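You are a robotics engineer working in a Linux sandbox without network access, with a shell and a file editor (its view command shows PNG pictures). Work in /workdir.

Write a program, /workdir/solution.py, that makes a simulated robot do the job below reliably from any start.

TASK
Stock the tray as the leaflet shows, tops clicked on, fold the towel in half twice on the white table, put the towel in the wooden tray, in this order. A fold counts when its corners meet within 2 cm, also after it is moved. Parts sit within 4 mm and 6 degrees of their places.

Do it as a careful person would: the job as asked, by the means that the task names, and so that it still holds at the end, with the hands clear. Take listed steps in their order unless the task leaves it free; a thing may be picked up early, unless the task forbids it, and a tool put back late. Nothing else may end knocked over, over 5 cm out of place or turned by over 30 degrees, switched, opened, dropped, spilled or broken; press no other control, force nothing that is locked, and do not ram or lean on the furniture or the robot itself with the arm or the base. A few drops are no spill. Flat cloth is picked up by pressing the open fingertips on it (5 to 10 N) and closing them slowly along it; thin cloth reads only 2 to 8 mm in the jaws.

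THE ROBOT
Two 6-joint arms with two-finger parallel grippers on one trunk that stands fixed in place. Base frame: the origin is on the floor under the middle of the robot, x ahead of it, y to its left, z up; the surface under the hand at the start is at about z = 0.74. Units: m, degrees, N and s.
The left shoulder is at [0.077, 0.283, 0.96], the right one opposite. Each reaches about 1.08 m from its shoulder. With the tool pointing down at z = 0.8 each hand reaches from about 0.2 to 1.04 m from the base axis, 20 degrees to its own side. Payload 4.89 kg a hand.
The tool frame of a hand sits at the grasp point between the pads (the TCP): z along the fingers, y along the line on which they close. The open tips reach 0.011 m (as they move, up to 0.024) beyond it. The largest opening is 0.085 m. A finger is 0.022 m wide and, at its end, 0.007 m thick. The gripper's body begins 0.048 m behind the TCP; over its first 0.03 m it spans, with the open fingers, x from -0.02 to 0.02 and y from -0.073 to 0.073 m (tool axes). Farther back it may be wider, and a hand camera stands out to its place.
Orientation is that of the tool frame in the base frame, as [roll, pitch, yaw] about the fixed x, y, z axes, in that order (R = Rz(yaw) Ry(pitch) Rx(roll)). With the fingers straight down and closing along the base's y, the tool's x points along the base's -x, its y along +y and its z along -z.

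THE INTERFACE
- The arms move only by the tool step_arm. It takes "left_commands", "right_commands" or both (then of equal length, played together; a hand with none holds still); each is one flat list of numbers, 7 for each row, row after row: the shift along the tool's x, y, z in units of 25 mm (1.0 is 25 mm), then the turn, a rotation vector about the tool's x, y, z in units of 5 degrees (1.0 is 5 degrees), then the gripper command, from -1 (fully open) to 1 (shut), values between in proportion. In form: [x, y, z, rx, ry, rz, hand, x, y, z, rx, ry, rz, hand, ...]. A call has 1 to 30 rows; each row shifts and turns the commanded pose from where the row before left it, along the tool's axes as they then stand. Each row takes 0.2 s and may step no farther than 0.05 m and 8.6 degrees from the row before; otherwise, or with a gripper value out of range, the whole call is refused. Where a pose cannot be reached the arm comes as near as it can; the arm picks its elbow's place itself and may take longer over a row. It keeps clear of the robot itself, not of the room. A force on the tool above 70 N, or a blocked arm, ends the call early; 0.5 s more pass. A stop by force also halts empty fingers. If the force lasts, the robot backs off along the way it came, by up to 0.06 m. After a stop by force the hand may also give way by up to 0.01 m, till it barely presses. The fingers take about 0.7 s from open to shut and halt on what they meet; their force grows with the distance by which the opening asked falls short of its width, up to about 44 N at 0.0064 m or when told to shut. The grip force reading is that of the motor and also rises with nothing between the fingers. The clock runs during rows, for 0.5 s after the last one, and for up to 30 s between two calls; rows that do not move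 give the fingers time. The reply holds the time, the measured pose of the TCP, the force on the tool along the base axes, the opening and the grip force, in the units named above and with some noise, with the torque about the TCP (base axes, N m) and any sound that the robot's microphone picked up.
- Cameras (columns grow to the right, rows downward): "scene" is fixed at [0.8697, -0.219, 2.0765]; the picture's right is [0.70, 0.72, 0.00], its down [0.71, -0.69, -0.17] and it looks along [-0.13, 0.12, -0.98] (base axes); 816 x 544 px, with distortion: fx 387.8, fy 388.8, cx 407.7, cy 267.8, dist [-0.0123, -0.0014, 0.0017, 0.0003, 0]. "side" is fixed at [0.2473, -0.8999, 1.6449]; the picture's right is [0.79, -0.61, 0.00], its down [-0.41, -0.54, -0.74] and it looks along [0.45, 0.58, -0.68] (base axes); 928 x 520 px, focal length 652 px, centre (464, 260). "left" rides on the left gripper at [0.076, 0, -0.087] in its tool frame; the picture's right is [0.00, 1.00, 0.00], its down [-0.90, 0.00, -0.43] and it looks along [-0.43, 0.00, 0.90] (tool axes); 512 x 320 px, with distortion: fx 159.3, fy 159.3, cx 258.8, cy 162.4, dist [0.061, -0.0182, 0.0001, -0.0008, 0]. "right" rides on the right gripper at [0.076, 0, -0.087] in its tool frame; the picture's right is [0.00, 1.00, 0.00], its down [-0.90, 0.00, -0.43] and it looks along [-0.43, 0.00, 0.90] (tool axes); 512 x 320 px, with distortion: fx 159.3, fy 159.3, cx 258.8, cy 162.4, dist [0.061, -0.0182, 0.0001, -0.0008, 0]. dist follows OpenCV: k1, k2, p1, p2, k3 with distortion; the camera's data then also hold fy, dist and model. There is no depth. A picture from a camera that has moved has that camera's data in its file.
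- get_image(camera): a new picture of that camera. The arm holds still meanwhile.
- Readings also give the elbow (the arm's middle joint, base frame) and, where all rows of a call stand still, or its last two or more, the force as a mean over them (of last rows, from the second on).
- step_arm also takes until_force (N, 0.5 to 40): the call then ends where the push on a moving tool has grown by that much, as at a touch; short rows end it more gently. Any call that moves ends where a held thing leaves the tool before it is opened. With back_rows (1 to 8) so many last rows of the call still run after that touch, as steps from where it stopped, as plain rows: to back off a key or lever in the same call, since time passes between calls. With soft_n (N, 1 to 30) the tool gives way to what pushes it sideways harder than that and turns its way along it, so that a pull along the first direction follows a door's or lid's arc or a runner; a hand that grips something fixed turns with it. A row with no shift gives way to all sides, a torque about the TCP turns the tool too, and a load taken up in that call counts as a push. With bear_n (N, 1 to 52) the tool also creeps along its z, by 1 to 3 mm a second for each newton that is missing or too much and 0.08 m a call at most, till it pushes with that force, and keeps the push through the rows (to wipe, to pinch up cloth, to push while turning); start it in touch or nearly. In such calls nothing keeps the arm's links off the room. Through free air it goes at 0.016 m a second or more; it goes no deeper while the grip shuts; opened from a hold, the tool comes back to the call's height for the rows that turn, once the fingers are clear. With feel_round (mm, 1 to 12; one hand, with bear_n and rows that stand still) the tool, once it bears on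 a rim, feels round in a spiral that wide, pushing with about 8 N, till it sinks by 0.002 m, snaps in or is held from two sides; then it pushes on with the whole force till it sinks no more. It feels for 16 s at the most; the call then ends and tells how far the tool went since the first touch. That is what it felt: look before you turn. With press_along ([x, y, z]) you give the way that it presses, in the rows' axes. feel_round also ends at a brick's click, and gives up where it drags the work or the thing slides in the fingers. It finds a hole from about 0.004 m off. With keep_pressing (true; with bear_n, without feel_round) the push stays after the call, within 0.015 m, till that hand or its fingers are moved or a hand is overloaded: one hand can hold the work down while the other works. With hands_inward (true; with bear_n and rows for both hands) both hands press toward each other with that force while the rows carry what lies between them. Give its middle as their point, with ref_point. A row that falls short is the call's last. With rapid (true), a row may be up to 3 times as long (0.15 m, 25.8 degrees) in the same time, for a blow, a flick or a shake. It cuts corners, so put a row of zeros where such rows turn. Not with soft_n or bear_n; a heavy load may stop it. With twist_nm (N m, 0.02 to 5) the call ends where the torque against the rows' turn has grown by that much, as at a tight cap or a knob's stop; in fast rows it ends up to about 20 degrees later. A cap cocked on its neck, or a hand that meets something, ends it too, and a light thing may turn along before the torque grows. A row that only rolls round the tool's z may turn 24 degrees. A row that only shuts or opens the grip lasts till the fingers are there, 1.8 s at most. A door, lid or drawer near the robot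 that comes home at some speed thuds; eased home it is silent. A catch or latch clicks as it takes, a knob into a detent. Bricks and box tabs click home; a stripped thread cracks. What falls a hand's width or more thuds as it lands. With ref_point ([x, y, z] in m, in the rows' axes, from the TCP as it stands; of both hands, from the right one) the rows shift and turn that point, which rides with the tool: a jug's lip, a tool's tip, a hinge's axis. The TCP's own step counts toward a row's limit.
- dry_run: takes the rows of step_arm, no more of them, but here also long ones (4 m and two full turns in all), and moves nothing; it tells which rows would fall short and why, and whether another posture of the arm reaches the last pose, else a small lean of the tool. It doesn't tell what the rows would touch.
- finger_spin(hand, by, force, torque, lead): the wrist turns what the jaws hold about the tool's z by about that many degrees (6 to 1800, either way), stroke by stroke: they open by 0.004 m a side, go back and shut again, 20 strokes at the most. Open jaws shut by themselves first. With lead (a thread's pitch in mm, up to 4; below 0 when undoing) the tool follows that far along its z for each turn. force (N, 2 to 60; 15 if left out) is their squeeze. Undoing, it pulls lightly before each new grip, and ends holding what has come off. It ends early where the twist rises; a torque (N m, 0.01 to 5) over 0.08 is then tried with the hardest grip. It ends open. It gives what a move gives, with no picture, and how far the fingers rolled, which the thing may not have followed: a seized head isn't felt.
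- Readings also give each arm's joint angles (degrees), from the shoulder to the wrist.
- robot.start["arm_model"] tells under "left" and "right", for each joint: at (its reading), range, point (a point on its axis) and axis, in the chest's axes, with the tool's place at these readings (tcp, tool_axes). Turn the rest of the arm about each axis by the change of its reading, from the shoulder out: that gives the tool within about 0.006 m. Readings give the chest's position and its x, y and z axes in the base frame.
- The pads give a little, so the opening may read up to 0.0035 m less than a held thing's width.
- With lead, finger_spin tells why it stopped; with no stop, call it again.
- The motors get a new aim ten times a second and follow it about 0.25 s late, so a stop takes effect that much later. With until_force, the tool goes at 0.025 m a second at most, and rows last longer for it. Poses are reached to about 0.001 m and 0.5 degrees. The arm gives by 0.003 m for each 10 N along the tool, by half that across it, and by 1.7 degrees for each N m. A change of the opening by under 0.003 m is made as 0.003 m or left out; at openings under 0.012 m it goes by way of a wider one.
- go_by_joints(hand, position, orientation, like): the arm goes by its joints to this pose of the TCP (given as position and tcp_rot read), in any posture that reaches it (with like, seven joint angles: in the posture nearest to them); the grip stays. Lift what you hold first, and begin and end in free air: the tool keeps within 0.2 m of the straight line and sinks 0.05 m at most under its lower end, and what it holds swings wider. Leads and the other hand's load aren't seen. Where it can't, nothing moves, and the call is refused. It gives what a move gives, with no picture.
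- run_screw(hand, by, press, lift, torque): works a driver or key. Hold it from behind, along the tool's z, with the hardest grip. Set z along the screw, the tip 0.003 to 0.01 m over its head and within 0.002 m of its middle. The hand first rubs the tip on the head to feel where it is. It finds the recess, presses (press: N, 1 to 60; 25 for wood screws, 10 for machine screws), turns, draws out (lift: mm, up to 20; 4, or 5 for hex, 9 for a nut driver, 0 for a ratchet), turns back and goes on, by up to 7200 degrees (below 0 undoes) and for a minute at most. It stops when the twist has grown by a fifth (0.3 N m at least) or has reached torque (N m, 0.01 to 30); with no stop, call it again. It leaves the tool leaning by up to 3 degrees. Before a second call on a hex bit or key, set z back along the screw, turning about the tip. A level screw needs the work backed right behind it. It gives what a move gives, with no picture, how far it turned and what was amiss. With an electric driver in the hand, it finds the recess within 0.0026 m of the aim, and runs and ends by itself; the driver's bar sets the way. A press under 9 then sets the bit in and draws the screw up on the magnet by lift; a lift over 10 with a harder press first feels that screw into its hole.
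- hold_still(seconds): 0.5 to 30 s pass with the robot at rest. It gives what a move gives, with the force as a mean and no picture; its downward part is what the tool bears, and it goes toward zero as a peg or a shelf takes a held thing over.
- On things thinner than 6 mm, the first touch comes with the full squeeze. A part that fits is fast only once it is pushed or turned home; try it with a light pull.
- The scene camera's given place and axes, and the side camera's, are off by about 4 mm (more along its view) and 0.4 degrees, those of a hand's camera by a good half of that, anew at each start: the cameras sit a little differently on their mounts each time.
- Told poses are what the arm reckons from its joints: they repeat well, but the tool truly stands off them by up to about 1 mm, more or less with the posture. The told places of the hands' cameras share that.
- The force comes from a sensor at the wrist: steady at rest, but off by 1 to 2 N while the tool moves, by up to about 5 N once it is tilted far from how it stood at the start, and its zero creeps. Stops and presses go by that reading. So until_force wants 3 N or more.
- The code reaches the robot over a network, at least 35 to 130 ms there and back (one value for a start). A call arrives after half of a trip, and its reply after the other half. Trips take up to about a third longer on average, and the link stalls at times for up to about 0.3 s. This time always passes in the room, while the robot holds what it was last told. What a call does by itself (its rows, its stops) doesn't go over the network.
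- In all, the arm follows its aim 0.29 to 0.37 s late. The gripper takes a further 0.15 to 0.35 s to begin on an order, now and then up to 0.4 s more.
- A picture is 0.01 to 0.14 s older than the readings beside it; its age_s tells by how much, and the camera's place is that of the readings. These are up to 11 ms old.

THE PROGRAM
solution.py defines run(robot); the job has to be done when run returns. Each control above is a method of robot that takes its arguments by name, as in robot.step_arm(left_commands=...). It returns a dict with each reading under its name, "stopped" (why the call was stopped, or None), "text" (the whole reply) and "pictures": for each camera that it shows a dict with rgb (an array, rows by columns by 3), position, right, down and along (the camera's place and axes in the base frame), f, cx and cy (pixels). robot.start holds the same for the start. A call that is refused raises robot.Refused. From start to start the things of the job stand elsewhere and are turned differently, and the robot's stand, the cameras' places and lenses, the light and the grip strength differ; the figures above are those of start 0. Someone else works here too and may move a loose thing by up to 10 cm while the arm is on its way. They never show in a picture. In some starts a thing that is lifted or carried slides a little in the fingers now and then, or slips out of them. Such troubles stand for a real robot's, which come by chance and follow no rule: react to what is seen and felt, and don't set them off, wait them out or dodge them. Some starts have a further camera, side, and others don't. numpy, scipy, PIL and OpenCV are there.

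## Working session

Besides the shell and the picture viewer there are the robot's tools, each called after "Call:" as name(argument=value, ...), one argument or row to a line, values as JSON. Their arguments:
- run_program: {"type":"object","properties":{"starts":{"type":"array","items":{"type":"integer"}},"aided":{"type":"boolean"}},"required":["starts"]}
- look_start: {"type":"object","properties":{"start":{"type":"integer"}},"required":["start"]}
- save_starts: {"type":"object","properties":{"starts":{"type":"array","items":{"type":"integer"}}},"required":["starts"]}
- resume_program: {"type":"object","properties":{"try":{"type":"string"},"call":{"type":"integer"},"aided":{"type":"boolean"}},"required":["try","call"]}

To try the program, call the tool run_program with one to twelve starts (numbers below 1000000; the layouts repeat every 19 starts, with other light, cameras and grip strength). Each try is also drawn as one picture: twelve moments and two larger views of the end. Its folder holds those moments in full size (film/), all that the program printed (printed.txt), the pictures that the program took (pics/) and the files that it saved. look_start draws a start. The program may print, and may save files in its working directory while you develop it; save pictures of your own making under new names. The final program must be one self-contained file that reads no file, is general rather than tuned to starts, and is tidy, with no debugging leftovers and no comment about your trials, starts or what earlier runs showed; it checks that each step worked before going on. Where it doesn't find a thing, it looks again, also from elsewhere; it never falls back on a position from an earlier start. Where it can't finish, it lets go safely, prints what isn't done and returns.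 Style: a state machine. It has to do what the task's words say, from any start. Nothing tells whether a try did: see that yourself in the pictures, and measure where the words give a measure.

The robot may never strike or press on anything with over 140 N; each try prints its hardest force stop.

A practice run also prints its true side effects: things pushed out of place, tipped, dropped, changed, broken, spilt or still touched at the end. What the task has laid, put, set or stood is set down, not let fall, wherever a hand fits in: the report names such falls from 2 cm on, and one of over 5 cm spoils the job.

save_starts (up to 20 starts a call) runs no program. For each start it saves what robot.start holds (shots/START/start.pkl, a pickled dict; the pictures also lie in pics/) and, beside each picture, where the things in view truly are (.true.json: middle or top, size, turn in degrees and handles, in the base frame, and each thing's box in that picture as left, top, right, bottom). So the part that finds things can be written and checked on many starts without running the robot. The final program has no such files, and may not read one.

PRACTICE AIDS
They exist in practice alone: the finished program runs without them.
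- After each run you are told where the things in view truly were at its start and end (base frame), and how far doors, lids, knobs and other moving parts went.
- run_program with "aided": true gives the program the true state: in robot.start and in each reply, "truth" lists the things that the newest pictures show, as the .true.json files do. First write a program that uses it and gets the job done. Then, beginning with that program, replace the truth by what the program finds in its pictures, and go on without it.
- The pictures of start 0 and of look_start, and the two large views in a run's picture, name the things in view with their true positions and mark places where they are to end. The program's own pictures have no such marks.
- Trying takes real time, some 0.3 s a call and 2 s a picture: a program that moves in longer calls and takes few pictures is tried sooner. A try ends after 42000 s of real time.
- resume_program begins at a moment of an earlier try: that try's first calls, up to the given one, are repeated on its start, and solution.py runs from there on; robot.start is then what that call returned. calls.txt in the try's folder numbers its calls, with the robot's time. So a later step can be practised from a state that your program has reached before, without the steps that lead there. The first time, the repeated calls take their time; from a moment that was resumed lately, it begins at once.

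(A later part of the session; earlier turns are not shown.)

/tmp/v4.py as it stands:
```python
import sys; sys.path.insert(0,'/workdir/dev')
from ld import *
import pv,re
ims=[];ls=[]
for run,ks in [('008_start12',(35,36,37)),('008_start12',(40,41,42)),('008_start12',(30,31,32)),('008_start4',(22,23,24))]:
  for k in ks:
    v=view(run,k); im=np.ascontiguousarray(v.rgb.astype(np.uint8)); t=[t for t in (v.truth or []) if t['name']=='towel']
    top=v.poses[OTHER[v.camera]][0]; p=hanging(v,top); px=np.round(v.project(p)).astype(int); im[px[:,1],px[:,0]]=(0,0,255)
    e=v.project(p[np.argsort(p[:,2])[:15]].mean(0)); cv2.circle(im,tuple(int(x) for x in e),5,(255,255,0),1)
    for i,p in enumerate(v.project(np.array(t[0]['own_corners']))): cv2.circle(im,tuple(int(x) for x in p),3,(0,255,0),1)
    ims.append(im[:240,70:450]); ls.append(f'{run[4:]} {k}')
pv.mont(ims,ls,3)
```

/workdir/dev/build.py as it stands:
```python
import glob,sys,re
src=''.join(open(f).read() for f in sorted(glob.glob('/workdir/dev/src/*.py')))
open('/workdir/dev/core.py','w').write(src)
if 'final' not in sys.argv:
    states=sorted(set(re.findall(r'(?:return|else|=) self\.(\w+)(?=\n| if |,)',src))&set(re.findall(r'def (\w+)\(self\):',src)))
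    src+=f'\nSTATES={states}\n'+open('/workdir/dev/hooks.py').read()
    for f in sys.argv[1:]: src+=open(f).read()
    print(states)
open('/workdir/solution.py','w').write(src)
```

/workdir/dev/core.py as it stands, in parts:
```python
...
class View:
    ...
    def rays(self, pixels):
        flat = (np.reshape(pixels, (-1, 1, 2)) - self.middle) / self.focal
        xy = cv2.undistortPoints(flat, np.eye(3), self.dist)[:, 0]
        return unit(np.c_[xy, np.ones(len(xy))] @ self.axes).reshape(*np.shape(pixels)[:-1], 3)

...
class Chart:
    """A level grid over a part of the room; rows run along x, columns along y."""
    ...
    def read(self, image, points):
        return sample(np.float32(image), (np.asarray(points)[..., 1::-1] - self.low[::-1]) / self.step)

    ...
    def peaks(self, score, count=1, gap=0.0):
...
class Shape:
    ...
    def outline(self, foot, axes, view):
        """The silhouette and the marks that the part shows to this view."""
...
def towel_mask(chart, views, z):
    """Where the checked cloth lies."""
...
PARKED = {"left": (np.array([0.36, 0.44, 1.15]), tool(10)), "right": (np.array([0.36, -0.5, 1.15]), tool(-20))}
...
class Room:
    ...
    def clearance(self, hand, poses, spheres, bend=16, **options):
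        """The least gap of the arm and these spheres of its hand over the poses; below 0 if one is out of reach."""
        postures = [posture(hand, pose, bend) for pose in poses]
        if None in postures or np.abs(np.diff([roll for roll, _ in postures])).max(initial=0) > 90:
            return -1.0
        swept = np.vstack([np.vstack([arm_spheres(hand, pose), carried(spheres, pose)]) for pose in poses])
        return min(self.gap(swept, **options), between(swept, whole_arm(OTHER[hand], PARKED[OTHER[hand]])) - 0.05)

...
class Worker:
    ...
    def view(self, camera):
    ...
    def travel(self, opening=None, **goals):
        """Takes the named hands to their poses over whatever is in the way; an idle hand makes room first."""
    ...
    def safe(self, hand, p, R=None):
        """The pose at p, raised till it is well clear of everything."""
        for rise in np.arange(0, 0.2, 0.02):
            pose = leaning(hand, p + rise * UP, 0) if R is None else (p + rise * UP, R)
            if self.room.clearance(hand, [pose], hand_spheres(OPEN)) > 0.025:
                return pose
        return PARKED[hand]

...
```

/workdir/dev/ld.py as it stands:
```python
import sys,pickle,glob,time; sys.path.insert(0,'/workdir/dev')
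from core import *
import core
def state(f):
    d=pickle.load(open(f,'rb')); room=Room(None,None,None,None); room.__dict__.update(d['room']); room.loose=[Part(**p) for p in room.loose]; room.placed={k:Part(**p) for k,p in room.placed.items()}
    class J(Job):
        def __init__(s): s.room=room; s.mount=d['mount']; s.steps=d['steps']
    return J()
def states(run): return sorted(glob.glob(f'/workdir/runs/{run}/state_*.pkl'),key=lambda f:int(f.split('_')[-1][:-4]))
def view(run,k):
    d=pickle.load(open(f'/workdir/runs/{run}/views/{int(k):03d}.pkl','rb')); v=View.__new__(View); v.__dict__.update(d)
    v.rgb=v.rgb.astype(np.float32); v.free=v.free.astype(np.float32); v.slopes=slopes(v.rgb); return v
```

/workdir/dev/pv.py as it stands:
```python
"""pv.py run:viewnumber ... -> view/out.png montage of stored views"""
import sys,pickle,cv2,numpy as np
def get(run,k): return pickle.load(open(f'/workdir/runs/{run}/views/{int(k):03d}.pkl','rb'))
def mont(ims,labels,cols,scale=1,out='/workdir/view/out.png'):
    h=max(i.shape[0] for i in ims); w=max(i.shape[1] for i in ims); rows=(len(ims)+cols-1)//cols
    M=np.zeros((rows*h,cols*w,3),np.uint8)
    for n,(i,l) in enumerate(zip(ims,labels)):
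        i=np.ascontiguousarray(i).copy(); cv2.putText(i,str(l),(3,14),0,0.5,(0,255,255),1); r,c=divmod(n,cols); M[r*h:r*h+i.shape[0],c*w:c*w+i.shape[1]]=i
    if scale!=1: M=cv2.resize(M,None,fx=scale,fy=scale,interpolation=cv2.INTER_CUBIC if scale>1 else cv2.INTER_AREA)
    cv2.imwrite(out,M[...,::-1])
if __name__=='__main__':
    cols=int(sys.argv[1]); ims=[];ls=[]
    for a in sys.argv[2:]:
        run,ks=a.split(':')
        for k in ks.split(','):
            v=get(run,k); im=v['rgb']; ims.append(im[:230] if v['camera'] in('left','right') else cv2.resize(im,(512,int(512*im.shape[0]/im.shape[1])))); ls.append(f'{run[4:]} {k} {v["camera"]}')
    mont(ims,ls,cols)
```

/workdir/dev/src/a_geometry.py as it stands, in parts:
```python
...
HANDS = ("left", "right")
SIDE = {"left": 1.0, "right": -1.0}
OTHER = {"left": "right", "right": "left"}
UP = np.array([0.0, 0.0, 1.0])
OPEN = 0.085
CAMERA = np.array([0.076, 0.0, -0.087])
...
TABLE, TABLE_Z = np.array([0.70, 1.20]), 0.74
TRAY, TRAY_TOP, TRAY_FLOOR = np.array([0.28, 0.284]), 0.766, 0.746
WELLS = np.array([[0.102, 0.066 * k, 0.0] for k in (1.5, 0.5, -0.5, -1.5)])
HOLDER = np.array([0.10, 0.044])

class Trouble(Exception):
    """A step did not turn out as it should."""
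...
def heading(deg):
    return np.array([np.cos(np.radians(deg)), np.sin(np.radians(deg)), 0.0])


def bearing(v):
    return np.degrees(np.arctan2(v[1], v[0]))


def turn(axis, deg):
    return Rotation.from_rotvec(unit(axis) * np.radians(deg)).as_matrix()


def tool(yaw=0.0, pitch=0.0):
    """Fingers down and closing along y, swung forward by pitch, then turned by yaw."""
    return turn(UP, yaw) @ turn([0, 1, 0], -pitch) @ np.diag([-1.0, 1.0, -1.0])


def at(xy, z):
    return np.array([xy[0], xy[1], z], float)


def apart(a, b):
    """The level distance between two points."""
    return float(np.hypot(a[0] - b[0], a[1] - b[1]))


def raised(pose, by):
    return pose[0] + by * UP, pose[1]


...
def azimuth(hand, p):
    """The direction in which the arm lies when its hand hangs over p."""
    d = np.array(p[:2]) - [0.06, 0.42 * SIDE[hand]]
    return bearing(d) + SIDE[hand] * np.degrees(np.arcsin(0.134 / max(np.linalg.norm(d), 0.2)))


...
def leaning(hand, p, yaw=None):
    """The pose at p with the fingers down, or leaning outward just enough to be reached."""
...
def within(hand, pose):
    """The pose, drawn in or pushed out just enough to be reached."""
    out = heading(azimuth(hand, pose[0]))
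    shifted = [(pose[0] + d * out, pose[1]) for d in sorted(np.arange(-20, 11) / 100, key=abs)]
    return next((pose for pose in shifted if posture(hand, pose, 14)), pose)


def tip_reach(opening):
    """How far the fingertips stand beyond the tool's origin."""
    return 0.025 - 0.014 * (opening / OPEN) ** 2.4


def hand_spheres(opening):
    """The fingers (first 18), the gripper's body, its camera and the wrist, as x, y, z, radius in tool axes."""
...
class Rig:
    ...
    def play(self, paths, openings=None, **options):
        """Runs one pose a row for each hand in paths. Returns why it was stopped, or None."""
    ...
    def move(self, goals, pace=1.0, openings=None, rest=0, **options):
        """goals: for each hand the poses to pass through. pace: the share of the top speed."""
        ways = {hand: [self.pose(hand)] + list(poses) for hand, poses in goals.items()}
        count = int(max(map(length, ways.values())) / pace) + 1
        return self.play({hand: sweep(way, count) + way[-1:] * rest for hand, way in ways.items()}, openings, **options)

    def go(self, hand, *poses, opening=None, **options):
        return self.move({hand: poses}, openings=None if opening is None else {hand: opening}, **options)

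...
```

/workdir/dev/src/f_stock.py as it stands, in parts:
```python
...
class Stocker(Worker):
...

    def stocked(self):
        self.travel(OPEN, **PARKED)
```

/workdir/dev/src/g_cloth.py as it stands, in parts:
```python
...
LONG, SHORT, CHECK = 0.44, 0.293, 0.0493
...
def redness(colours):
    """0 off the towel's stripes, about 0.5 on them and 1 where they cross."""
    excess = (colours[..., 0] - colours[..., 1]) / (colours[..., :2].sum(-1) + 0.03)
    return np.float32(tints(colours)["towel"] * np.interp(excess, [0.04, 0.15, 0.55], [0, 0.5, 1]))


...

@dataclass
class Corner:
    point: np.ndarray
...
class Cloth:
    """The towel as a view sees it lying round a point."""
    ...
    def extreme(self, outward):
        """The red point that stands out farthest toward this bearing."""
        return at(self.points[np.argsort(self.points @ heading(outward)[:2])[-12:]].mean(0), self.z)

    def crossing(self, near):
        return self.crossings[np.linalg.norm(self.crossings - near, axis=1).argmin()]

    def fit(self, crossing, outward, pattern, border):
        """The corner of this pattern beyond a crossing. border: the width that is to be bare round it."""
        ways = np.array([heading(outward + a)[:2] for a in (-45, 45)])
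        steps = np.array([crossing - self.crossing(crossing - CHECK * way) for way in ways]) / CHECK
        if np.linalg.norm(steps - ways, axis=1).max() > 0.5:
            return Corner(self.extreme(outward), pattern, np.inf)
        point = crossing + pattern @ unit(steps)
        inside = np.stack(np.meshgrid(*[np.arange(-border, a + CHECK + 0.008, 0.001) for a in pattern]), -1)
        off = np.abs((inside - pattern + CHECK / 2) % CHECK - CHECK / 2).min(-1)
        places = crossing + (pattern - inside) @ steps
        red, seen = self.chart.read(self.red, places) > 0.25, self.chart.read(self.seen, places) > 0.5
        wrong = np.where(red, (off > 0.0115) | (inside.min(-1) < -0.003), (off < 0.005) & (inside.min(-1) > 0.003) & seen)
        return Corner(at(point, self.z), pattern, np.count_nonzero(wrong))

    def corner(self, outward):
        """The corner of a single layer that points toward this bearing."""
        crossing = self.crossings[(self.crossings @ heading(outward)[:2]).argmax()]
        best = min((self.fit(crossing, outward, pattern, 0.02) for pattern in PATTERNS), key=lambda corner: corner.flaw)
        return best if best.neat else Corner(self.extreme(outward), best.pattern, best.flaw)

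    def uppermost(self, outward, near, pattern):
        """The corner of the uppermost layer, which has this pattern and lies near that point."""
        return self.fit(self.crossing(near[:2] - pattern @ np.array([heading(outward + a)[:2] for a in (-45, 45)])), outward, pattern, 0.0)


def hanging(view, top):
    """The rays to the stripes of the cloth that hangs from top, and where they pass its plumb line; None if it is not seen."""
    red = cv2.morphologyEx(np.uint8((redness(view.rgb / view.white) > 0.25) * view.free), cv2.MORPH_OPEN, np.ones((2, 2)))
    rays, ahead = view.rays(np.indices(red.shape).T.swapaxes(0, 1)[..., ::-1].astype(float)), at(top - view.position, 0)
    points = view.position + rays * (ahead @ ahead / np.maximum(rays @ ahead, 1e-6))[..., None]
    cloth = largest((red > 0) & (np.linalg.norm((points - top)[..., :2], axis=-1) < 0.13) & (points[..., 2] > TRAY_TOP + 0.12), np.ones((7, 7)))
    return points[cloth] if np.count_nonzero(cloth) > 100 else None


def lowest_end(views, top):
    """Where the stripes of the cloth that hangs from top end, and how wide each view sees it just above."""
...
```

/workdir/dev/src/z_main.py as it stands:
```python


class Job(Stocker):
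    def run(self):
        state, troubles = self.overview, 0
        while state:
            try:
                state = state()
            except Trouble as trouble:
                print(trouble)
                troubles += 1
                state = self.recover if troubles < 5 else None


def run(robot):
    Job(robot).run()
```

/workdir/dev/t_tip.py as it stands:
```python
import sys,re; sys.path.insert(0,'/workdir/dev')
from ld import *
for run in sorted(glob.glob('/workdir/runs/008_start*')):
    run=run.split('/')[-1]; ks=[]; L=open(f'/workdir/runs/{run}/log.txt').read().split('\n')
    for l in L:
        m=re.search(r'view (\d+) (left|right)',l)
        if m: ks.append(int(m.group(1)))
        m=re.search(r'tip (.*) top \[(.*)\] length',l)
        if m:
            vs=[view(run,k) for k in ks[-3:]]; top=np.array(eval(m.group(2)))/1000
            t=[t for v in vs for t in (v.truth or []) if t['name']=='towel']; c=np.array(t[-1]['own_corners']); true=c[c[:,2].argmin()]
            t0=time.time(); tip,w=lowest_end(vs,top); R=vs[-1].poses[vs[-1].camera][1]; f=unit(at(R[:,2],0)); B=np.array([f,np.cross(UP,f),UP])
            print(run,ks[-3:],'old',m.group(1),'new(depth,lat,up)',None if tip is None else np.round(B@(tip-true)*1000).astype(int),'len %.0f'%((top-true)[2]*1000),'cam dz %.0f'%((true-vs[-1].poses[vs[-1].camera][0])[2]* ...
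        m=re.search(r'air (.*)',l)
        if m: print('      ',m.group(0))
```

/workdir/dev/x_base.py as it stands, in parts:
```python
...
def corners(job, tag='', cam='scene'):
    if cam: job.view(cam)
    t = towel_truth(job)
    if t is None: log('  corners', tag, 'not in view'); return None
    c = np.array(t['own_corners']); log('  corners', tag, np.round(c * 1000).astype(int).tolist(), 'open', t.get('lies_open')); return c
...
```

View /workdir/view/out.png

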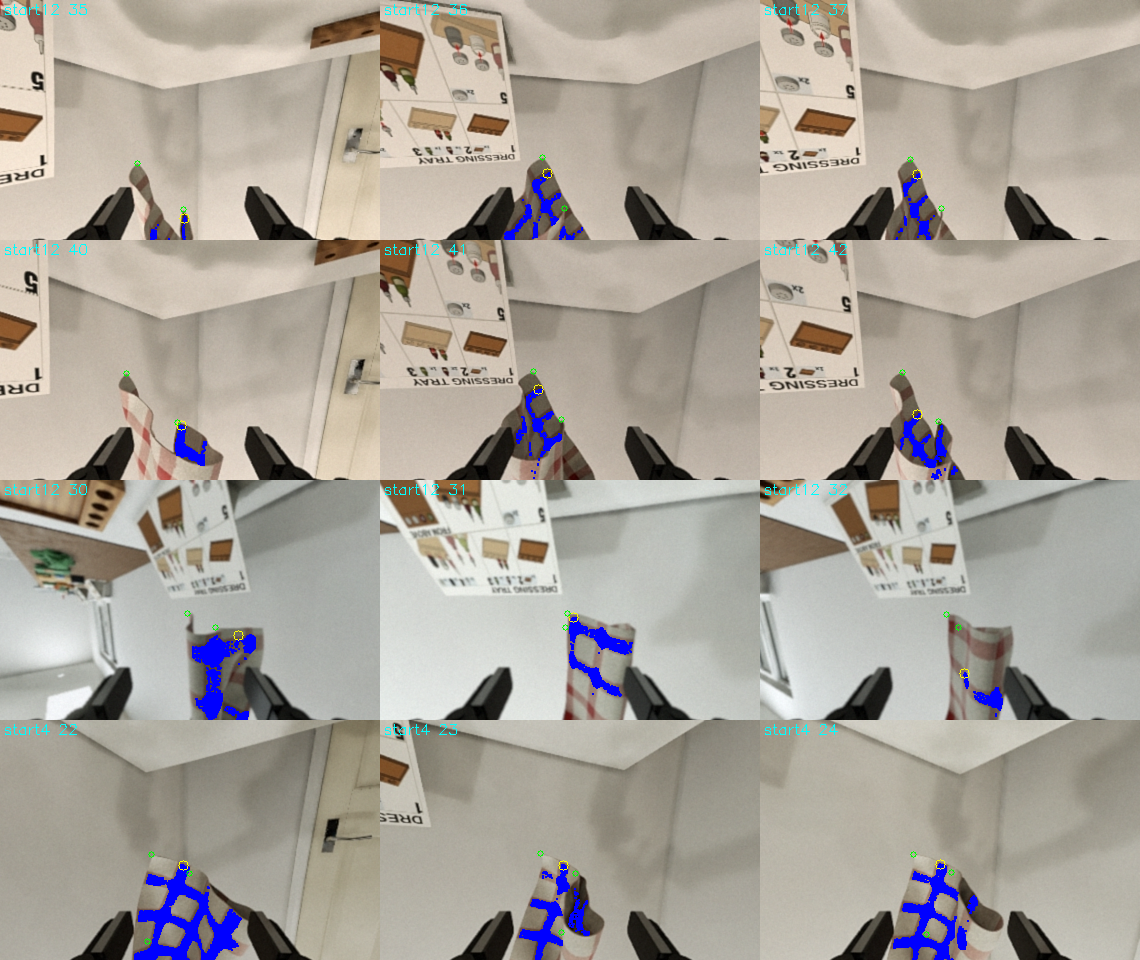

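```bash
cd /workdir && python - <<'E'
s=open('dev/src/g_cloth.py').read()
s=s.replace("(redness(view.rgb / view.white) > 0.25)","(redness(view.rgb / view.white) > 0.1)").replace("np.ones((7, 7))","np.ones((25, 25))")
open('dev/src/g_cloth.py','w').write(s)
E
python dev/build.py >/dev/null; python dev/t_tip.py | grep -v air | cut -c1-140 | sed 's/old.*new/new/'; python /tmp/v4.py
```

```text
008_start0 [17, 18, 19] new(depth,lat,up) [  3 -28  -4] len 251 cam dz 64 [77. 86. 69.] t 0.2
008_start0 [20, 21, 22] new(depth,lat,up) [ 2 -5  3] len 251 cam dz -45 [ 78. 114.  80.] t 0.2
008_start0 [25, 26, 27] new(depth,lat,up) [-10  -4   8] len 493 cam dz -68 [55. 53. 55.] t 0.2
008_start1 [17, 18, 19] new(depth,lat,up) [-5  6  4] len 322 cam dz -7 [48. 77. 59.] t 0.2
008_start1 [22, 23, 24] new(depth,lat,up) [-7 -2 15] len 458 cam dz -32 [45. 64. 57.] t 0.2
008_start11 [17, 18, 19] new(depth,lat,up) [17 30  8] len 262 cam dz 53 [75. 82. 85.] t 0.2
008_start11 [20, 21, 22] new(depth,lat,up) [21 33  9] len 262 cam dz -45 [53. 83. 84.] t 0.2
008_start11 [25, 26, 27] new(depth,lat,up) [-7  0 10] len 499 cam dz -74 [37. 19. 15.] t 0.2
008_start12 [19, 20, 21] new(depth,lat,up) [-23   1   0] len 232 cam dz 84 [56. 46. 53.] t 0.2
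008_start12 [22, 23, 24] new(depth,lat,up) [-8  3  5] len 232 cam dz -44 [48. 78. 43.] t 0.1
008_start12 [27, 28, 29] new(depth,lat,up) [39 50 19] len 341 cam dz 84 [47. 69. 77.] t 0.2
008_start12 [30, 31, 32] new(depth,lat,up) [58 21 10] len 341 cam dz -44 [97. 70. 82.] t 0.2
008_start12 [35, 36, 37] new(depth,lat,up) [-16  10  22] len 426 cam dz -2 [12. 40. 25.] t 0.2
008_start12 [40, 41, 42] new(depth,lat,up) [ 7  6 27] len 427 cam dz -46 [19. 33. 14.] t 0.2
008_start12 [45, 46, 47] new(depth,lat,up) [ 2 -2  9] len 481 cam dz -55 [57. 67. 61.] t 0.2
008_start4 [17, 18, 19] new(depth,lat,up) [-12  36  13] len 324 cam dz -9 [87. 52. 45.] t 0.2
008_start4 [22, 23, 24] new(depth,lat,up) [-9 38 12] len 324 cam dz -45 [85. 56. 52.] t 0.2
008_start4 [27, 28, 29] new(depth,lat,up) [-22  38  12] len 324 cam dz -45 [57. 56. 68.] t 0.2
008_start4 [32, 33, 34] new(depth,lat,up) [-5 35 13] len 324 cam dz -45 [60. 60. 72.] t 0.2
008_start4 [37, 38, 39] new(depth,lat,up) [-16  39  12] len 324 cam dz -45 [84. 61. 73.] t 0.2
008_start4 [42, 43, 44] new(depth,lat,up) [-8 36 13] len 326 cam dz -45 [81. 62. 76.] t 0.2
008_start4 [47, 48, 49] new(depth,lat,up) [-10  37  13] len 326 cam dz -45 [79. 60. 74.] t 0.2
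```

View /workdir/view/out.png

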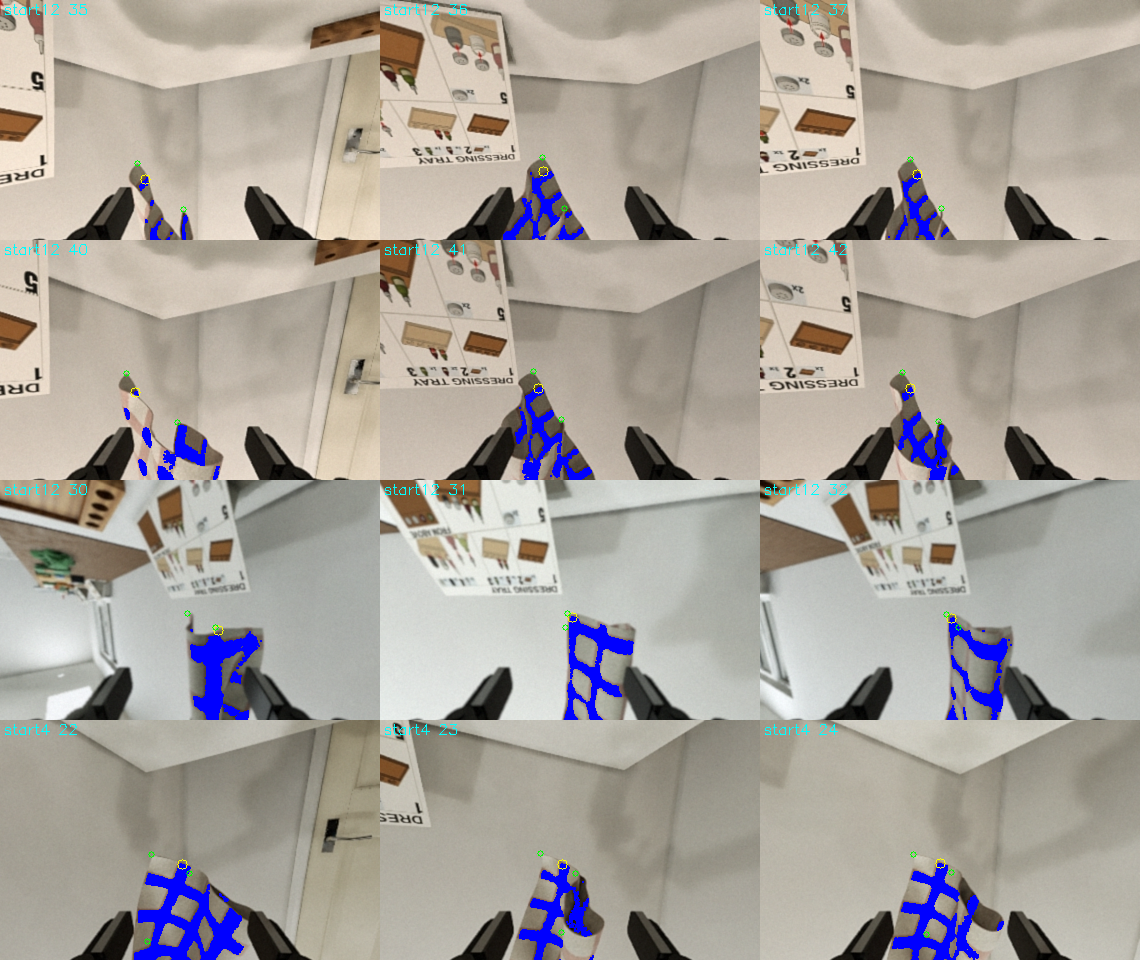

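```bash
cd /workdir && python - <<'E'
s=open('dev/src/g_cloth.py').read()
s=s.replace('''    def crossing(self, near):''','''    def outline(self, outward):
        """The corner of all that is red, for cloth that lies about square to the table."""
        near = self.points[np.linalg.norm(self.points - self.extreme(outward)[:2], axis=1) < 0.065]
        signs = np.sign(heading(outward)[:2])
        return at(np.sort(near * signs, axis=0)[-10:].mean(0) * signs, self.z)

    def crossing(self, near):''')
s=s.replace("ways = np.array([heading(outward + a)[:2] for a in (-45, 45)])\n        steps","ways = edge_ways(outward)\n        steps")
s=s.replace("return best if best.neat else Corner(self.extreme(outward), best.pattern, best.flaw)","return best if best.neat else Corner(self.extreme(180 + (outward - 180) * 2 / 3), best.pattern, best.flaw)")
a=s.index("    def uppermost"); b=s.index("def hanging")
s=s[:a]+'''    def uppermost(self, outward, near, pattern):
        """The corner of the uppermost layer, which has this pattern and lies near that point."""
        return self.fit(self.crossing(near[:2] - pattern @ edge_ways(outward)), outward, pattern, 0.0)

    def flattened(self, outward, near, pattern):
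        """Where a corner that is held up near that point would lie flat, told from a crossing well inside it."""
        inner = near[:2] - (np.array(pattern) + CHECK) @ edge_ways(outward)
        return near + at(self.crossing(inner) - inner, 0)


'''+s[b:]
s=s.replace('''@dataclass
class Corner:''','''def edge_ways(outward):
    """The ways out over the two edges of a corner that points toward this bearing."""
    return np.array([heading(outward + a)[:2] for a in (-45, 45)])


@dataclass
class Corner:''')
s=s.replace("view.rays(np.indices(red.shape).T.swapaxes(0, 1)[..., ::-1].astype(float))","view.rays(np.dstack(np.indices(red.shape, float)[::-1]))")
s=s.replace("(points[..., 2] > TRAY_TOP + 0.12)","(points[..., 2] > top[2] - 0.55)")
open('dev/src/g_cloth.py','w').write(s)
E
cat > dev/src/h_towel.py <<'E'


# ---------------------------------------------------------------- handling the towel

AHEAD, LEFT = np.eye(3)[:2]
OUTWARD = {"left": 135, "right": 225}
HANG_Z, DIP, OVERHANG = 1.53, 50, 0.016


def level_grip(swing, camera):
    """Fingers ahead, swung to the left by swing, one over the other; camera: 1 if it is on their left, else -1."""
    return turn(UP, swing) @ np.c_[camera * LEFT, camera * UP, AHEAD]


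EDGE_GRIPS = {"left": level_grip(20, -1), "right": level_grip(0, 1)}
PAGE_GRIPS = {"right": level_grip(8, 1)}
CARRY_GRIPS = {"left": level_grip(-25, 1), "right": level_grip(25, -1)}


def tipped(point, R, opening=0.0):
    """The pose in which the tip of the lower finger is at the point."""
    return point + R[:, 1] * np.sign(R[2, 1]) * opening / 2 - R[:, 2] * tip_reach(opening), R


def reaching(hand, point, swing, back=0.0, pitch=77):
    """The pose with nearly level fingers that stands back from a point."""
    R = tool(azimuth(hand, point) + (swing - 10) * SIDE[hand], pitch)
    return point - back * R[:, 2], R


class ClothWorker(Stocker):
    """The moves that the towel needs. They are made in the free lane between the tray and the holder."""

    def __init__(self, robot):
        super().__init__(robot)
        self.grips, self.lines = {}, {}

    def spot(self, ahead, across=0.0, height=0.0):
        """A point given from the middle of the lane at the table's front edge."""
        room = self.room
        middle = room.tray[1] + TRAY[1] / 2 + LONG / 2 + 0.053
        return np.array([room.table[0] - TABLE[0] / 2 + ahead, middle + across, TABLE_Z + height])

    def holds(self, hand):
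        return self.rig.opening[hand] == 0 and self.rig.width(hand) > 0.0007

    def tip(self, hand):
        p, R = self.rig.pose(hand)
        return p + R[:, 2] * tip_reach(0)

    def both(self, *stages, **options):
        """Moves the hands together through stages, each a pose for every moving hand."""
        return self.rig.move({hand: [stage[hand] for stage in stages] for hand in stages[0]}, **options)

    def carry(self, *stages, **options):
        stopped = self.both(*stages, **options)
        if stopped or not all(self.holds(hand) for hand in stages[0]):
            raise Trouble(f"the towel got away on its way ({stopped})")

    def lifted(self, hands, z):
        return {hand: raised(self.rig.pose(hand), max(z - self.rig.pose(hand)[0][2], 0)) for hand in hands}

    def cloths(self, points):
        """Looks straight down on the towel round a point with each hand."""
        self.both(self.lifted(points, 0.86), {hand: leaning(hand, at(p + CAMERA[0] * AHEAD, 0.94), 0) for hand, p in points.items()}, rest=1)
        return {hand: Cloth(self.view(hand), p) for hand, p in points.items()}

    def pinch(self, hand, point, yaw, opening, top):
        """Presses the open fingertips on cloth that lies no higher than top, and closes them along it."""
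        rig = self.rig
        p, R = leaning(hand, at(point, TABLE_Z + 0.08), yaw)
        pose = at(point, TABLE_Z + 0.011 * abs(R[2, 0]) + opening / 2 * abs(R[2, 1])) - R[:, 2] * tip_reach(opening), R
        self.both(self.lifted([hand], 0.86), {hand: raised(pose, top + 0.04)}, {hand: raised(pose, top)}, openings={hand: opening}, rest=1)
        rig.go(hand, raised(pose, -0.004), pace=0.08, until_force=4)
        rig.play({hand: [rig.pose(hand)] * 11}, {hand: np.r_[opening, np.linspace(opening, 0, 8), 0, 0]}, bear_n=7, press_along=(-R[2]).tolist())
        return self.holds(hand)

    def press_on(self, points):
        """Sets shut fingertips on the cloth at these points."""
        poses = {hand: tipped(p, turn(AHEAD, -12 * SIDE[hand]) @ tool()) for hand, p in points.items()}
        self.both(self.lifted(points, 0.83), *({hand: raised(pose, z) for hand, pose in poses.items()} for z in (0.05, 0.012)),
                  openings=dict.fromkeys(points, 0.0), rest=1)
        self.both({hand: raised(pose, -0.01) for hand, pose in poses.items()}, pace=0.06, until_force=3)
        self.rig.play({hand: [self.rig.pose(hand)] * 5 for hand in points}, bear_n=4)

    def slide(self, points, goals):
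        """Slides the towel so that its near corners go from points to goals."""
        self.press_on({hand: p + [0.055, -0.035 * SIDE[hand], 0] for hand, p in points.items()})
        self.both({hand: (self.rig.pose(hand)[0] + at(goals[hand] - p, 0), self.rig.pose(hand)[1]) for hand, p in points.items()},
                  pace=0.25, bear_n=4, rest=1)

    def bring_out(self, points, goals, find):
        """Slides the near corners over the table's edge. Returns where find(cloth, hand) then sees them."""
        for _ in range(4):
            self.slide(points, goals)
            points = {hand: find(cloth, hand) for hand, cloth in self.cloths(goals).items()}
            if all((np.abs(p - goals[hand])[:2] < [0.004, 0.015]).all() for hand, p in points.items()):
                return points
        raise Trouble("the towel does not slide to the table's edge")

    def stage(self, ahead, height, dip, opening=0.0):
        """The poses with the lower fingertips at this place, each hand on its line and with its grip."""
        return {hand: tipped(self.spot(ahead, 0, height) * [1, 0, 1] + self.lines[hand] * LEFT, turn(LEFT, dip) @ grip, opening)
                for hand, grip in self.grips.items()}

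    def scoop(self, grips, lines):
        """Takes cloth that stands over the table's edge by its faces, from below. Returns whether each hand has it."""
        rig, self.grips, self.lines = self.rig, grips, lines
        face = -0.003 - max(0.011 * abs(np.cos(np.radians(DIP)) * grip[0, 0]) for grip in grips.values())
        self.both(self.lifted(grips, 0.86), self.stage(-0.04, 0.07, DIP + 10, OPEN), self.stage(-0.04, 0.0, DIP, OPEN),
                  openings=dict.fromkeys(grips, OPEN), rest=1)
        self.both(self.stage(-0.036, -0.033, DIP, OPEN), self.stage(face - 0.008, -0.033, DIP, OPEN), pace=0.3)
        if self.both(self.stage(face, -0.033, DIP, OPEN), pace=0.05, until_force=4):
            face -= 0.006
            self.both(self.stage(face, -0.033, DIP, OPEN))
        self.both(self.stage(face, 0.009, DIP, OPEN), self.stage(0.005, 0.011, DIP, OPEN), pace=0.15)
        widths = np.r_[np.linspace(OPEN, 0, 8)[1:], 0, 0]
        rig.play({hand: [self.stage(0.005, 0.011, DIP, w)[hand] for w in widths] for hand in grips}, dict.fromkeys(grips, widths))
        return all(self.holds(hand) for hand in grips)

    def let_slide(self, hands, away):
        """Raises the upper fingers and draws the lower ones from under the cloth."""
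        rig, widths = self.rig, np.array([0.01, 0.02, 0.03, 0.03])
        rig.play({hand: [tipped(self.tip(hand), rig.pose(hand)[1], w) for w in (0, *widths[:-1])] for hand in hands}, dict.fromkeys(hands, widths))
        self.both({hand: (rig.pose(hand)[0] + away, rig.pose(hand)[1]) for hand in hands}, pace=0.25)

    def stretch(self, most):
        """Draws the hands apart till the cloth between them is just straight. Returns how far apart they are then."""
        rig = self.rig

        def spread(gap):
            more = (gap - apart(self.tip("left"), self.tip("right"))) / 2
            return {hand: (rig.pose(hand)[0] + more * SIDE[hand] * LEFT, rig.pose(hand)[1]) for hand in HANDS}

        self.both(spread(most), pace=0.08, until_force=3)
        self.carry(spread(apart(self.tip("left"), self.tip("right")) - 0.004), pace=0.1)
        self.lines = {hand: self.tip(hand)[1] for hand in HANDS}
        return self.lines["left"] - self.lines["right"]

    def drape(self, hang, end, height, dip):
        """Lowers the hanging towel before the table's edge and draws it over the edge onto the top."""
        self.carry(self.stage(-0.035, hang + 0.06, 90), pace=0.4, rest=3)
        self.carry(self.stage(-0.035, hang - 0.08, 90), self.stage(0.07, hang - 0.12, 90), self.stage(hang - 0.07, height + 0.03, dip),
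                   self.stage(end, height, dip), pace=0.33, rest=1)


def upright_grip(yaw):
    """The grip that has the fingers down, with this yaw, when it is dipped by 90 degrees."""
    return turn(LEFT, -90) @ tool(yaw)


class Folder(ClothWorker):
    """The states that spread the towel, fold it and put it in the tray."""

    def __init__(self, robot):
        super().__init__(robot)
        self.holder, self.rounds, self.turns, self.folds = "left", 0, 0, 0
        self.corners, self.under = {}, {}

    def axis(self, z):
        return at([max(self.spot(0.14)[0], 0.7), self.spot(0, 0.03)[1]], z)

    def stocked(self):
        self.room.towel = np.zeros((0, 4))
        return self.gather

    def gather(self):
        """Pinches the towel up, wherever and however it lies."""
        room = self.room
        self.travel(OPEN, **{hand: self.safe(hand, self.spot(0.2, 0.22 * SIDE[hand] - 0.06, 0.3)) for hand in HANDS})
        chart = Chart(room.table - TABLE / 2, room.table + TABLE / 2, 0.004)
        mask = towel_mask(chart, [self.view(camera) for camera in (*HANDS, "scene")], TABLE_Z + 0.02)
        depth = cv2.distanceTransform(np.pad(np.uint8(mask), 1), cv2.DIST_L2, 3)[1:-1, 1:-1] * chart.step
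        for level, xy in chart.peaks(depth, 12, 0.03):
            for hand in sorted(HANDS, key=lambda hand: -SIDE[hand] * (xy[1] - self.spot(0, -0.2)[1])):
                yaw = azimuth(hand, xy)
                if level > 0.02 and room.clearance(hand, [leaning(hand, at(xy, TRAY_TOP + 0.035), yaw)], hand_spheres(0.05)) > 0.005:
                    self.travel(**{OTHER[hand]: PARKED[OTHER[hand]]})
                    if not self.pinch(hand, xy, yaw, 0.05, 0.06):
                        raise Trouble("the towel did not come up in the jaws")
                    self.holder, self.rounds = hand, 0
                    return self.hang
        raise Trouble("no place is seen at which the towel can be taken")

    def regroup(self):
        """Begins the spreading anew, from where a hand still holds the towel."""
        holders = [hand for hand in HANDS if self.holds(hand)]
        if len(holders) > 1:
            self.rig.grip(holders.pop(), 0.04)
        self.both(self.lifted(HANDS, 0.95), pace=0.5)
        self.holder, self.rounds, self.folds = (*holders, "left")[0], 0, 0
        return self.hang if holders else self.gather

    def hang(self):
        """Lets the towel hang from one hand, with the other ready before it."""
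        holder, taker = self.holder, OTHER[self.holder]
        up = {hand: within(hand, pose) for hand, pose in self.lifted(HANDS, 1.1).items()}
        self.both(up, {holder: leaning(holder, self.axis(HANG_Z)), taker: reaching(taker, self.axis(1.18), 30, 0.17)},
                  openings={taker: OPEN}, pace=0.6, rest=3)
        if not self.holds(holder):
            raise Trouble("the towel fell from the jaws")
        return self.take_tip

    def take_tip(self):
        """The free hand rises round the lowest end of the hanging towel, which is a corner, and takes it."""
        rig, holder, taker = self.rig, self.holder, OTHER[self.holder]
        top, swings = rig.pose(holder)[0], (30, 0, -30)
        self.rounds += 1
        if self.rounds > 9 or not self.holds(holder):
            raise Trouble("no corner of the towel could be taken")
        end, widths = lowest_end([self.view(taker)], top)
        views = []
        for swing in swings:
            rig.go(taker, reaching(taker, at(top, 1.3 if end is None else end[2] + 0.03), swing, 0.13), rest=2)
            views.append(self.view(taker))
        end, widths = lowest_end(views, top)
        if end is not None and apart(end, top) < 0.12:
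            swing = swings[np.argmin(widths)]
            rig.go(taker, reaching(taker, end - 0.04 * UP, swing, 0.11, 90), reaching(taker, end - 0.04 * UP, swing, 0.004, 90), pace=0.7)
            rig.go(taker, reaching(taker, end + 0.018 * UP, swing, 0.004, 90), pace=0.25, rest=1)
            rig.play({taker: [rig.pose(taker)] * 6}, {taker: [0.06, 0.04, 0.02, 0, 0, 0]})
            if self.holds(taker):
                return self.lay_diagonal if self.tip(holder)[2] - end[2] > 0.41 else self.swap
            rig.grip(taker, OPEN)
            rig.go(taker, reaching(taker, end - 0.03 * UP, swing, 0.11, 90), pace=0.7)
        yaw = azimuth(holder, top) + (0, 65, -65)[self.rounds % 3]
        self.both({holder: leaning(holder, top, yaw), taker: reaching(taker, self.axis(1.18), 30, 0.17)}, pace=0.6, rest=4)
        return self.take_tip

    def swap(self):
        """The hand that held the towel leaves it to the other one."""
        holder, taker = self.holder, OTHER[self.holder]
        self.carry({hand: leaning(hand, self.axis(1.2 if hand == holder else 1.32) + 0.09 * SIDE[hand] * LEFT) for hand in HANDS}, pace=0.6)
        self.rig.grip(holder, OPEN)
        self.holder = taker
        return self.hang

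    def lay_diagonal(self):
        """Stretches the towel between two opposite corners and lays it down, the other two trailing."""
        self.grips = {hand: upright_grip(-50 * SIDE[hand]) for hand in HANDS}
        self.lines = {hand: self.spot(0, 0.055 + 0.19 * SIDE[hand])[1] for hand in HANDS}
        self.carry(self.stage(0.1, 0.4, 90), pace=0.5, rest=1)
        if self.stretch(np.hypot(LONG, SHORT)) < 0.425:
            return self.swap
        self.drape(0.24, 0.29, 0.09, 90)
        return self.take_flap

    def take_flap(self):
        """One hand lets go and takes the trailing corner that shares a long edge with the other hand's."""
        rig, middle = self.rig, (self.tip("left") + self.tip("right")) / 2
        near = {hand: at(middle + [-0.2, 0.1 * SIDE[hand], 0], TABLE_Z + 0.002) for hand in HANDS}
        outward = {hand: 180 - 12 * SIDE[hand] for hand in HANDS}
        tips = {hand: Cloth(self.view(hand), near[hand], 0.1).extreme(outward[hand]) for hand in HANDS}
        hand = min(HANDS, key=lambda hand: tips[hand][0])
        self.carry(self.stage(0.32, 0.02, 90), pace=0.3)
        rig.grip(hand, 0.04, rows=2)
        for _ in range(2):
            cloth = Cloth(self.cloth_view(hand, tips[hand]), tips[hand], 0.1)
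            corner, inward = cloth.corner(outward[hand]), -heading(outward[hand])
            point = corner.point + 0.035 * inward if corner.neat else cloth.extreme(outward[hand]) + 0.027 * inward
            if self.pinch(hand, point, 78 * SIDE[hand], 0.038, 0.015):
                self.grips[hand] = upright_grip(50 * SIDE[hand])
                return self.spread
        raise Trouble("the towel's third corner did not come up in the jaws")

    def spread(self):
        """Lays the towel out from the two corners of a long edge."""
        self.lines = {hand: self.spot(0, 0.16 * SIDE[hand])[1] for hand in HANDS}
        self.carry(self.lifted(HANDS, 0.92), self.stage(0.1, 0.38, 90), pace=0.5, rest=1)
        if self.stretch(LONG) < 0.3:
            raise Trouble("the hands do not hold a long edge of the towel")
        self.drape(SHORT - 0.02, 0.29, 0.015, 100)
        self.let_slide(HANDS, [0.02, 0, 0.03])
        self.turns = 0
        return self.take_edge

    def take_edge(self):
        """Brings the near edge over the table's edge and takes its corners by their faces."""
        cloths = self.cloths({hand: self.spot(0.04, LONG / 2 * SIDE[hand], 0.001) for hand in HANDS})
        self.corners = corners = {hand: cloth.corner(OUTWARD[hand]) for hand, cloth in cloths.items()}
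        gap = apart(*(corner.point for corner in corners.values()))
        self.turns += 1
        if gap < 0.3 or self.turns > 5:
            raise Trouble("the towel does not come to lie flat")
        self.neat = all(corner.neat for corner in corners.values()) and abs(gap - LONG) < 0.012

        def find(cloth, hand):
            return cloth.outline(OUTWARD[hand]) if corners[hand].neat else cloth.extreme(180 - 30 * SIDE[hand])

        points = self.bring_out({hand: corner.point for hand, corner in corners.items()},
                                {hand: self.spot(-OVERHANG, gap / 2 * SIDE[hand] - 0.03, 0.001) for hand in HANDS}, find)
        if self.scoop(EDGE_GRIPS, {hand: p[1] - 0.02 * SIDE[hand] for hand, p in points.items()}):
            return self.lay_out
        self.let_slide(HANDS, -0.04 * AHEAD)
        return self.take_edge

    def lay_out(self):
        """Turns the towel over, which draws its other edge flat."""
        self.carry(self.stage(0.0, 0.1, 70), self.stage(0.02, 0.3, 90), pace=0.5)
        self.lines = {hand: y + self.spot(0)[1] - np.mean(list(self.lines.values())) for hand, y in self.lines.items()}
        self.carry(self.stage(0.0, SHORT + 0.04, 90), pace=0.4)
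        self.stretch(LONG)
        self.drape(SHORT - 0.02, 0.285, 0.012, 100)
        return self.fold_over if self.neat else self.leave_flat

    def leave_flat(self):
        self.carry(self.stage(0.285, 0.012, 110), pace=0.35)
        self.let_slide(HANDS, [0.025, 0, 0.025])
        return self.take_edge

    def fold_over(self):
        """The first fold: the held long edge is brought back onto the near one."""
        held = {}
        for hand in HANDS:
            near = at(self.tip(hand) + [0.033, 0.016 * SIDE[hand], 0], TABLE_Z + 0.001)
            held[hand] = Cloth(self.view(hand), near).flattened(45 * SIDE[hand], near, self.corners[hand].pattern[::-1]) - self.tip(hand)
        self.carry(self.stage(0.255, 0.07, 95), self.stage(0.17, 0.11, 90), pace=0.35, rest=2)
        lower = {hand: Cloth(self.view(hand), self.spot(0.025, LONG / 2 * SIDE[hand], 0.001)).corner(OUTWARD[hand]) for hand in HANDS}
        if not all(corner.neat for corner in lower.values()) or abs(apart(*(c.point for c in lower.values())) - LONG) > 0.014:
            self.carry(self.stage(0.255, 0.07, 95), pace=0.35)
            return self.leave_flat
        across = np.mean([lower[hand].point[1] - held[hand][1] - self.lines[hand] for hand in HANDS])
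        self.lines = {hand: y + across for hand, y in self.lines.items()}
        ahead = {hand: lower[hand].point[0] + held[hand][0] - 0.007 - self.spot(0)[0] for hand in HANDS}
        self.carry(*({hand: self.stage(ahead[hand] + more, height, dip)[hand] for hand in HANDS}
                     for more, height, dip in ((0.07, 0.1, 75), (0.02, 0.055, 60), (0.0, 0.014, DIP))), pace=0.3, rest=1)
        self.let_slide(HANDS, -0.045 * AHEAD)
        self.under = lower
        return self.check_fold

    def check_fold(self):
        cloths = self.cloths({hand: at(corner.point, TABLE_Z + 0.004) for hand, corner in self.under.items()})
        for hand, cloth in cloths.items():
            self.corners[hand] = cloth.uppermost(OUTWARD[hand], cloth.outline(OUTWARD[hand]), self.corners[hand].pattern)
            self.under[hand].point -= self.corners[hand].point
        if max(np.hypot(*corner.point[:2]) for corner in self.under.values()) > 0.014 or max(c.flaw for c in self.corners.values()) > 300:
            raise Trouble("the corners of the first fold do not meet")
        self.folds = 1
        return self.take_end

    def take_end(self):
        """Brings the folded towel's right end over the table's edge and takes both its corners."""
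        under = self.under["right"].point
        points = {hand: corner.point for hand, corner in self.corners.items()}
        goals = {hand: at([self.spot(-OVERHANG - abs(self.under[hand].point[0]) / 2)[0], p[1]], p[2]) for hand, p in points.items()}
        points = self.bring_out(points, goals, lambda cloth, hand: cloth.outline(OUTWARD[hand]))
        if not self.scoop(PAGE_GRIPS, {"right": points["right"][1] + 0.02 + abs(under[1]) / 2}):
            raise Trouble("the towel's end did not come into the jaws")
        push = max(self.spot(0.03)[0], 0.55) - points["right"][0]
        self.press_on({"left": points["left"] + [0.08, -0.035, 0]})
        self.both({hand: (self.rig.pose(hand)[0] + push * AHEAD, self.rig.pose(hand)[1]) for hand in HANDS}, pace=0.25, rest=1)
        self.corners["left"].point = points["left"] + push * AHEAD
        return self.turn_page

    def turn_page(self):
        """The second fold: the right end is turned over onto the left one."""
        cloth = self.cloths({"left": self.corners["left"].point})["left"]
        top = cloth.uppermost(OUTWARD["left"], cloth.outline(OUTWARD["left"]), self.corners["left"].pattern).point
        start, mirror = self.tip("right"), np.array([1, -1, 1])
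        near = at(start + [-0.025, -0.018, 0], TABLE_Z + 0.004)
        held = Cloth(self.view("right"), near).flattened(OUTWARD["right"], near, self.corners["right"].pattern) - start
        end = at(top + self.under["left"].point / 2 - (held + self.under["right"].point / 2) * mirror, TABLE_Z + 0.018)
        self.rig.go("left", PARKED["left"])
        stages = []
        for angle in np.linspace(0, 180, 13)[1:]:
            cosine, sine = np.cos(np.radians(angle)), np.sin(np.radians(angle))
            point = (start + end) / 2 + (start - end) / 2 * cosine + 0.425 * apart(start, end) * sine * UP
            stages.append({"right": tipped(point, turn(AHEAD, -angle) @ turn(LEFT, DIP * cosine) @ PAGE_GRIPS["right"])})
        self.carry(*stages, pace=0.5, rest=1)
        self.let_slide(["right"], -0.045 * AHEAD)
        self.stack = np.array([top, top + self.under["left"].point])
        return self.check_page

    def check_page(self):
        top = at(self.stack[0], TABLE_Z + 0.008)
        cloths = self.cloths({"left": top, "right": top - LONG / 2 * LEFT})
        self.points = {hand: cloth.outline(OUTWARD[hand]) for hand, cloth in cloths.items()}
        corner = cloths["left"].uppermost(OUTWARD["left"], self.points["left"], self.under["right"].pattern[::-1])
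        self.stack = np.vstack([self.stack, corner.point, corner.point - self.under["right"].point * [1, -1, 1]])[:, :2]
        if max(apart(a, b) for a in self.stack for b in self.stack) > 0.018 or corner.flaw > 300:
            raise Trouble("the corners of the second fold do not meet")
        self.folds = 2
        return self.take_folded

    def take_folded(self):
        """Brings the folded towel over the table's edge and takes all its layers."""
        spread, width = np.ptp(self.stack, axis=0), apart(*self.points.values())
        middle = max(self.spot(0, -0.13)[1], 0.0)
        goals = {hand: at([self.spot(-OVERHANG - spread[0] / 2)[0], middle + width / 2 * SIDE[hand]], p[2]) for hand, p in self.points.items()}
        self.points = self.bring_out(self.points, goals, lambda cloth, hand: cloth.outline(OUTWARD[hand]))
        if not self.scoop(CARRY_GRIPS, {"left": self.points["left"][1] - 0.02 - spread[1] / 2, "right": self.points["right"][1] + 0.03}):
            raise Trouble("the folded towel did not come into the jaws")
        return self.stow

    def stow(self):
        """Carries the towel to the tray and lays it in, its folded edge first."""
        goal = at(self.room.tray, TRAY_FLOOR) + turn(UP, self.room.tray[2]) @ COMPARTMENT
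        hang, floor = SHORT / 2 - 0.027, TRAY_FLOOR - TABLE_Z
        far = goal[0] - self.spot(0)[0] + SHORT / 4 - 0.008
        self.carry(self.stage(0.02, 0.09, 60), self.stage(far - 0.04, 0.19, 75), pace=0.4)
        self.lines = {hand: y + goal[1] - np.mean([p[1] for p in self.points.values()]) for hand, y in self.lines.items()}
        self.carry(self.stage(far - 0.04, 0.19, 75), self.stage(far, 0.17, 75), pace=0.4, rest=3)
        self.carry(*(self.stage(far - hang * np.cos(a), floor + 0.014 + hang * np.sin(a), DIP + 25 * np.sin(a)) for a in np.radians([90, 70, 50, 25, 0])),
                   pace=0.25, rest=1)
        self.let_slide(HANDS, [-0.032, 0, 0.014])
        self.points = {hand: at(goal + [-SHORT / 4, LONG / 4 * SIDE[hand], 0], TRAY_FLOOR + 0.008) for hand in HANDS}
        return self.check_tray

    def check_tray(self):
        self.both(self.lifted(HANDS, 0.9), pace=0.6)
        self.rig.go("left", PARKED["left"])
        cloth = self.cloths({"right": self.points["left"]})["right"]
        self.travel(OPEN, **PARKED)
E
python - <<'E'
import re
s=open('/workdir/dev/src/h_towel.py').read()
s=s.replace("cloth = Cloth(self.cloth_view(hand, tips[hand]), tips[hand], 0.1)","cloth = self.cloths({hand: tips[hand]}, 0.1)[hand]")
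s=s.replace("def cloths(self, points):","def cloths(self, points, reach=0.2):").replace("return {hand: Cloth(self.view(hand), p) for","return {hand: Cloth(self.view(hand), p, reach) for")
open('/workdir/dev/src/h_towel.py','w').write(s)
s=open('/workdir/dev/src/a_geometry.py').read()
s=s.replace("HOLDER = np.array([0.10, 0.044])","COMPARTMENT = np.array([-0.034, 0.0, 0.0])\nHOLDER = np.array([0.10, 0.044])")
open('/workdir/dev/src/a_geometry.py','w').write(s)
s=open('/workdir/dev/src/z_main.py').read()
s=s.replace("Job(Stocker)","Job(Folder)").replace("state = self.recover if troubles < 5 else None","state = None if troubles > 5 else self.recover if self.steps else self.regroup")
open('/workdir/dev/src/z_main.py','w').write(s)
s=open('/workdir/dev/src/f_stock.py').read()
s=s.replace('''
    def stocked(self):
        self.travel(OPEN, **PARKED)
''','')
open('/workdir/dev/src/f_stock.py','w').write(s)
E
python dev/build.py
```

```text
['calibrate', 'check', 'check_fold', 'check_page', 'check_tray', 'choose', 'fetch', 'fit', 'fold_over', 'gather', 'hand_over', 'hang', 'lay_diagonal', 'lay_out', 'leave_flat', 'overview', 'pick', 'recover', 'regroup', 'spread', 'stocked', 'stow', 'survey', 'swap', 'take_edge', 'take_end', 'take_flap', 'take_folded', 'take_tip', 'turn_page']
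```

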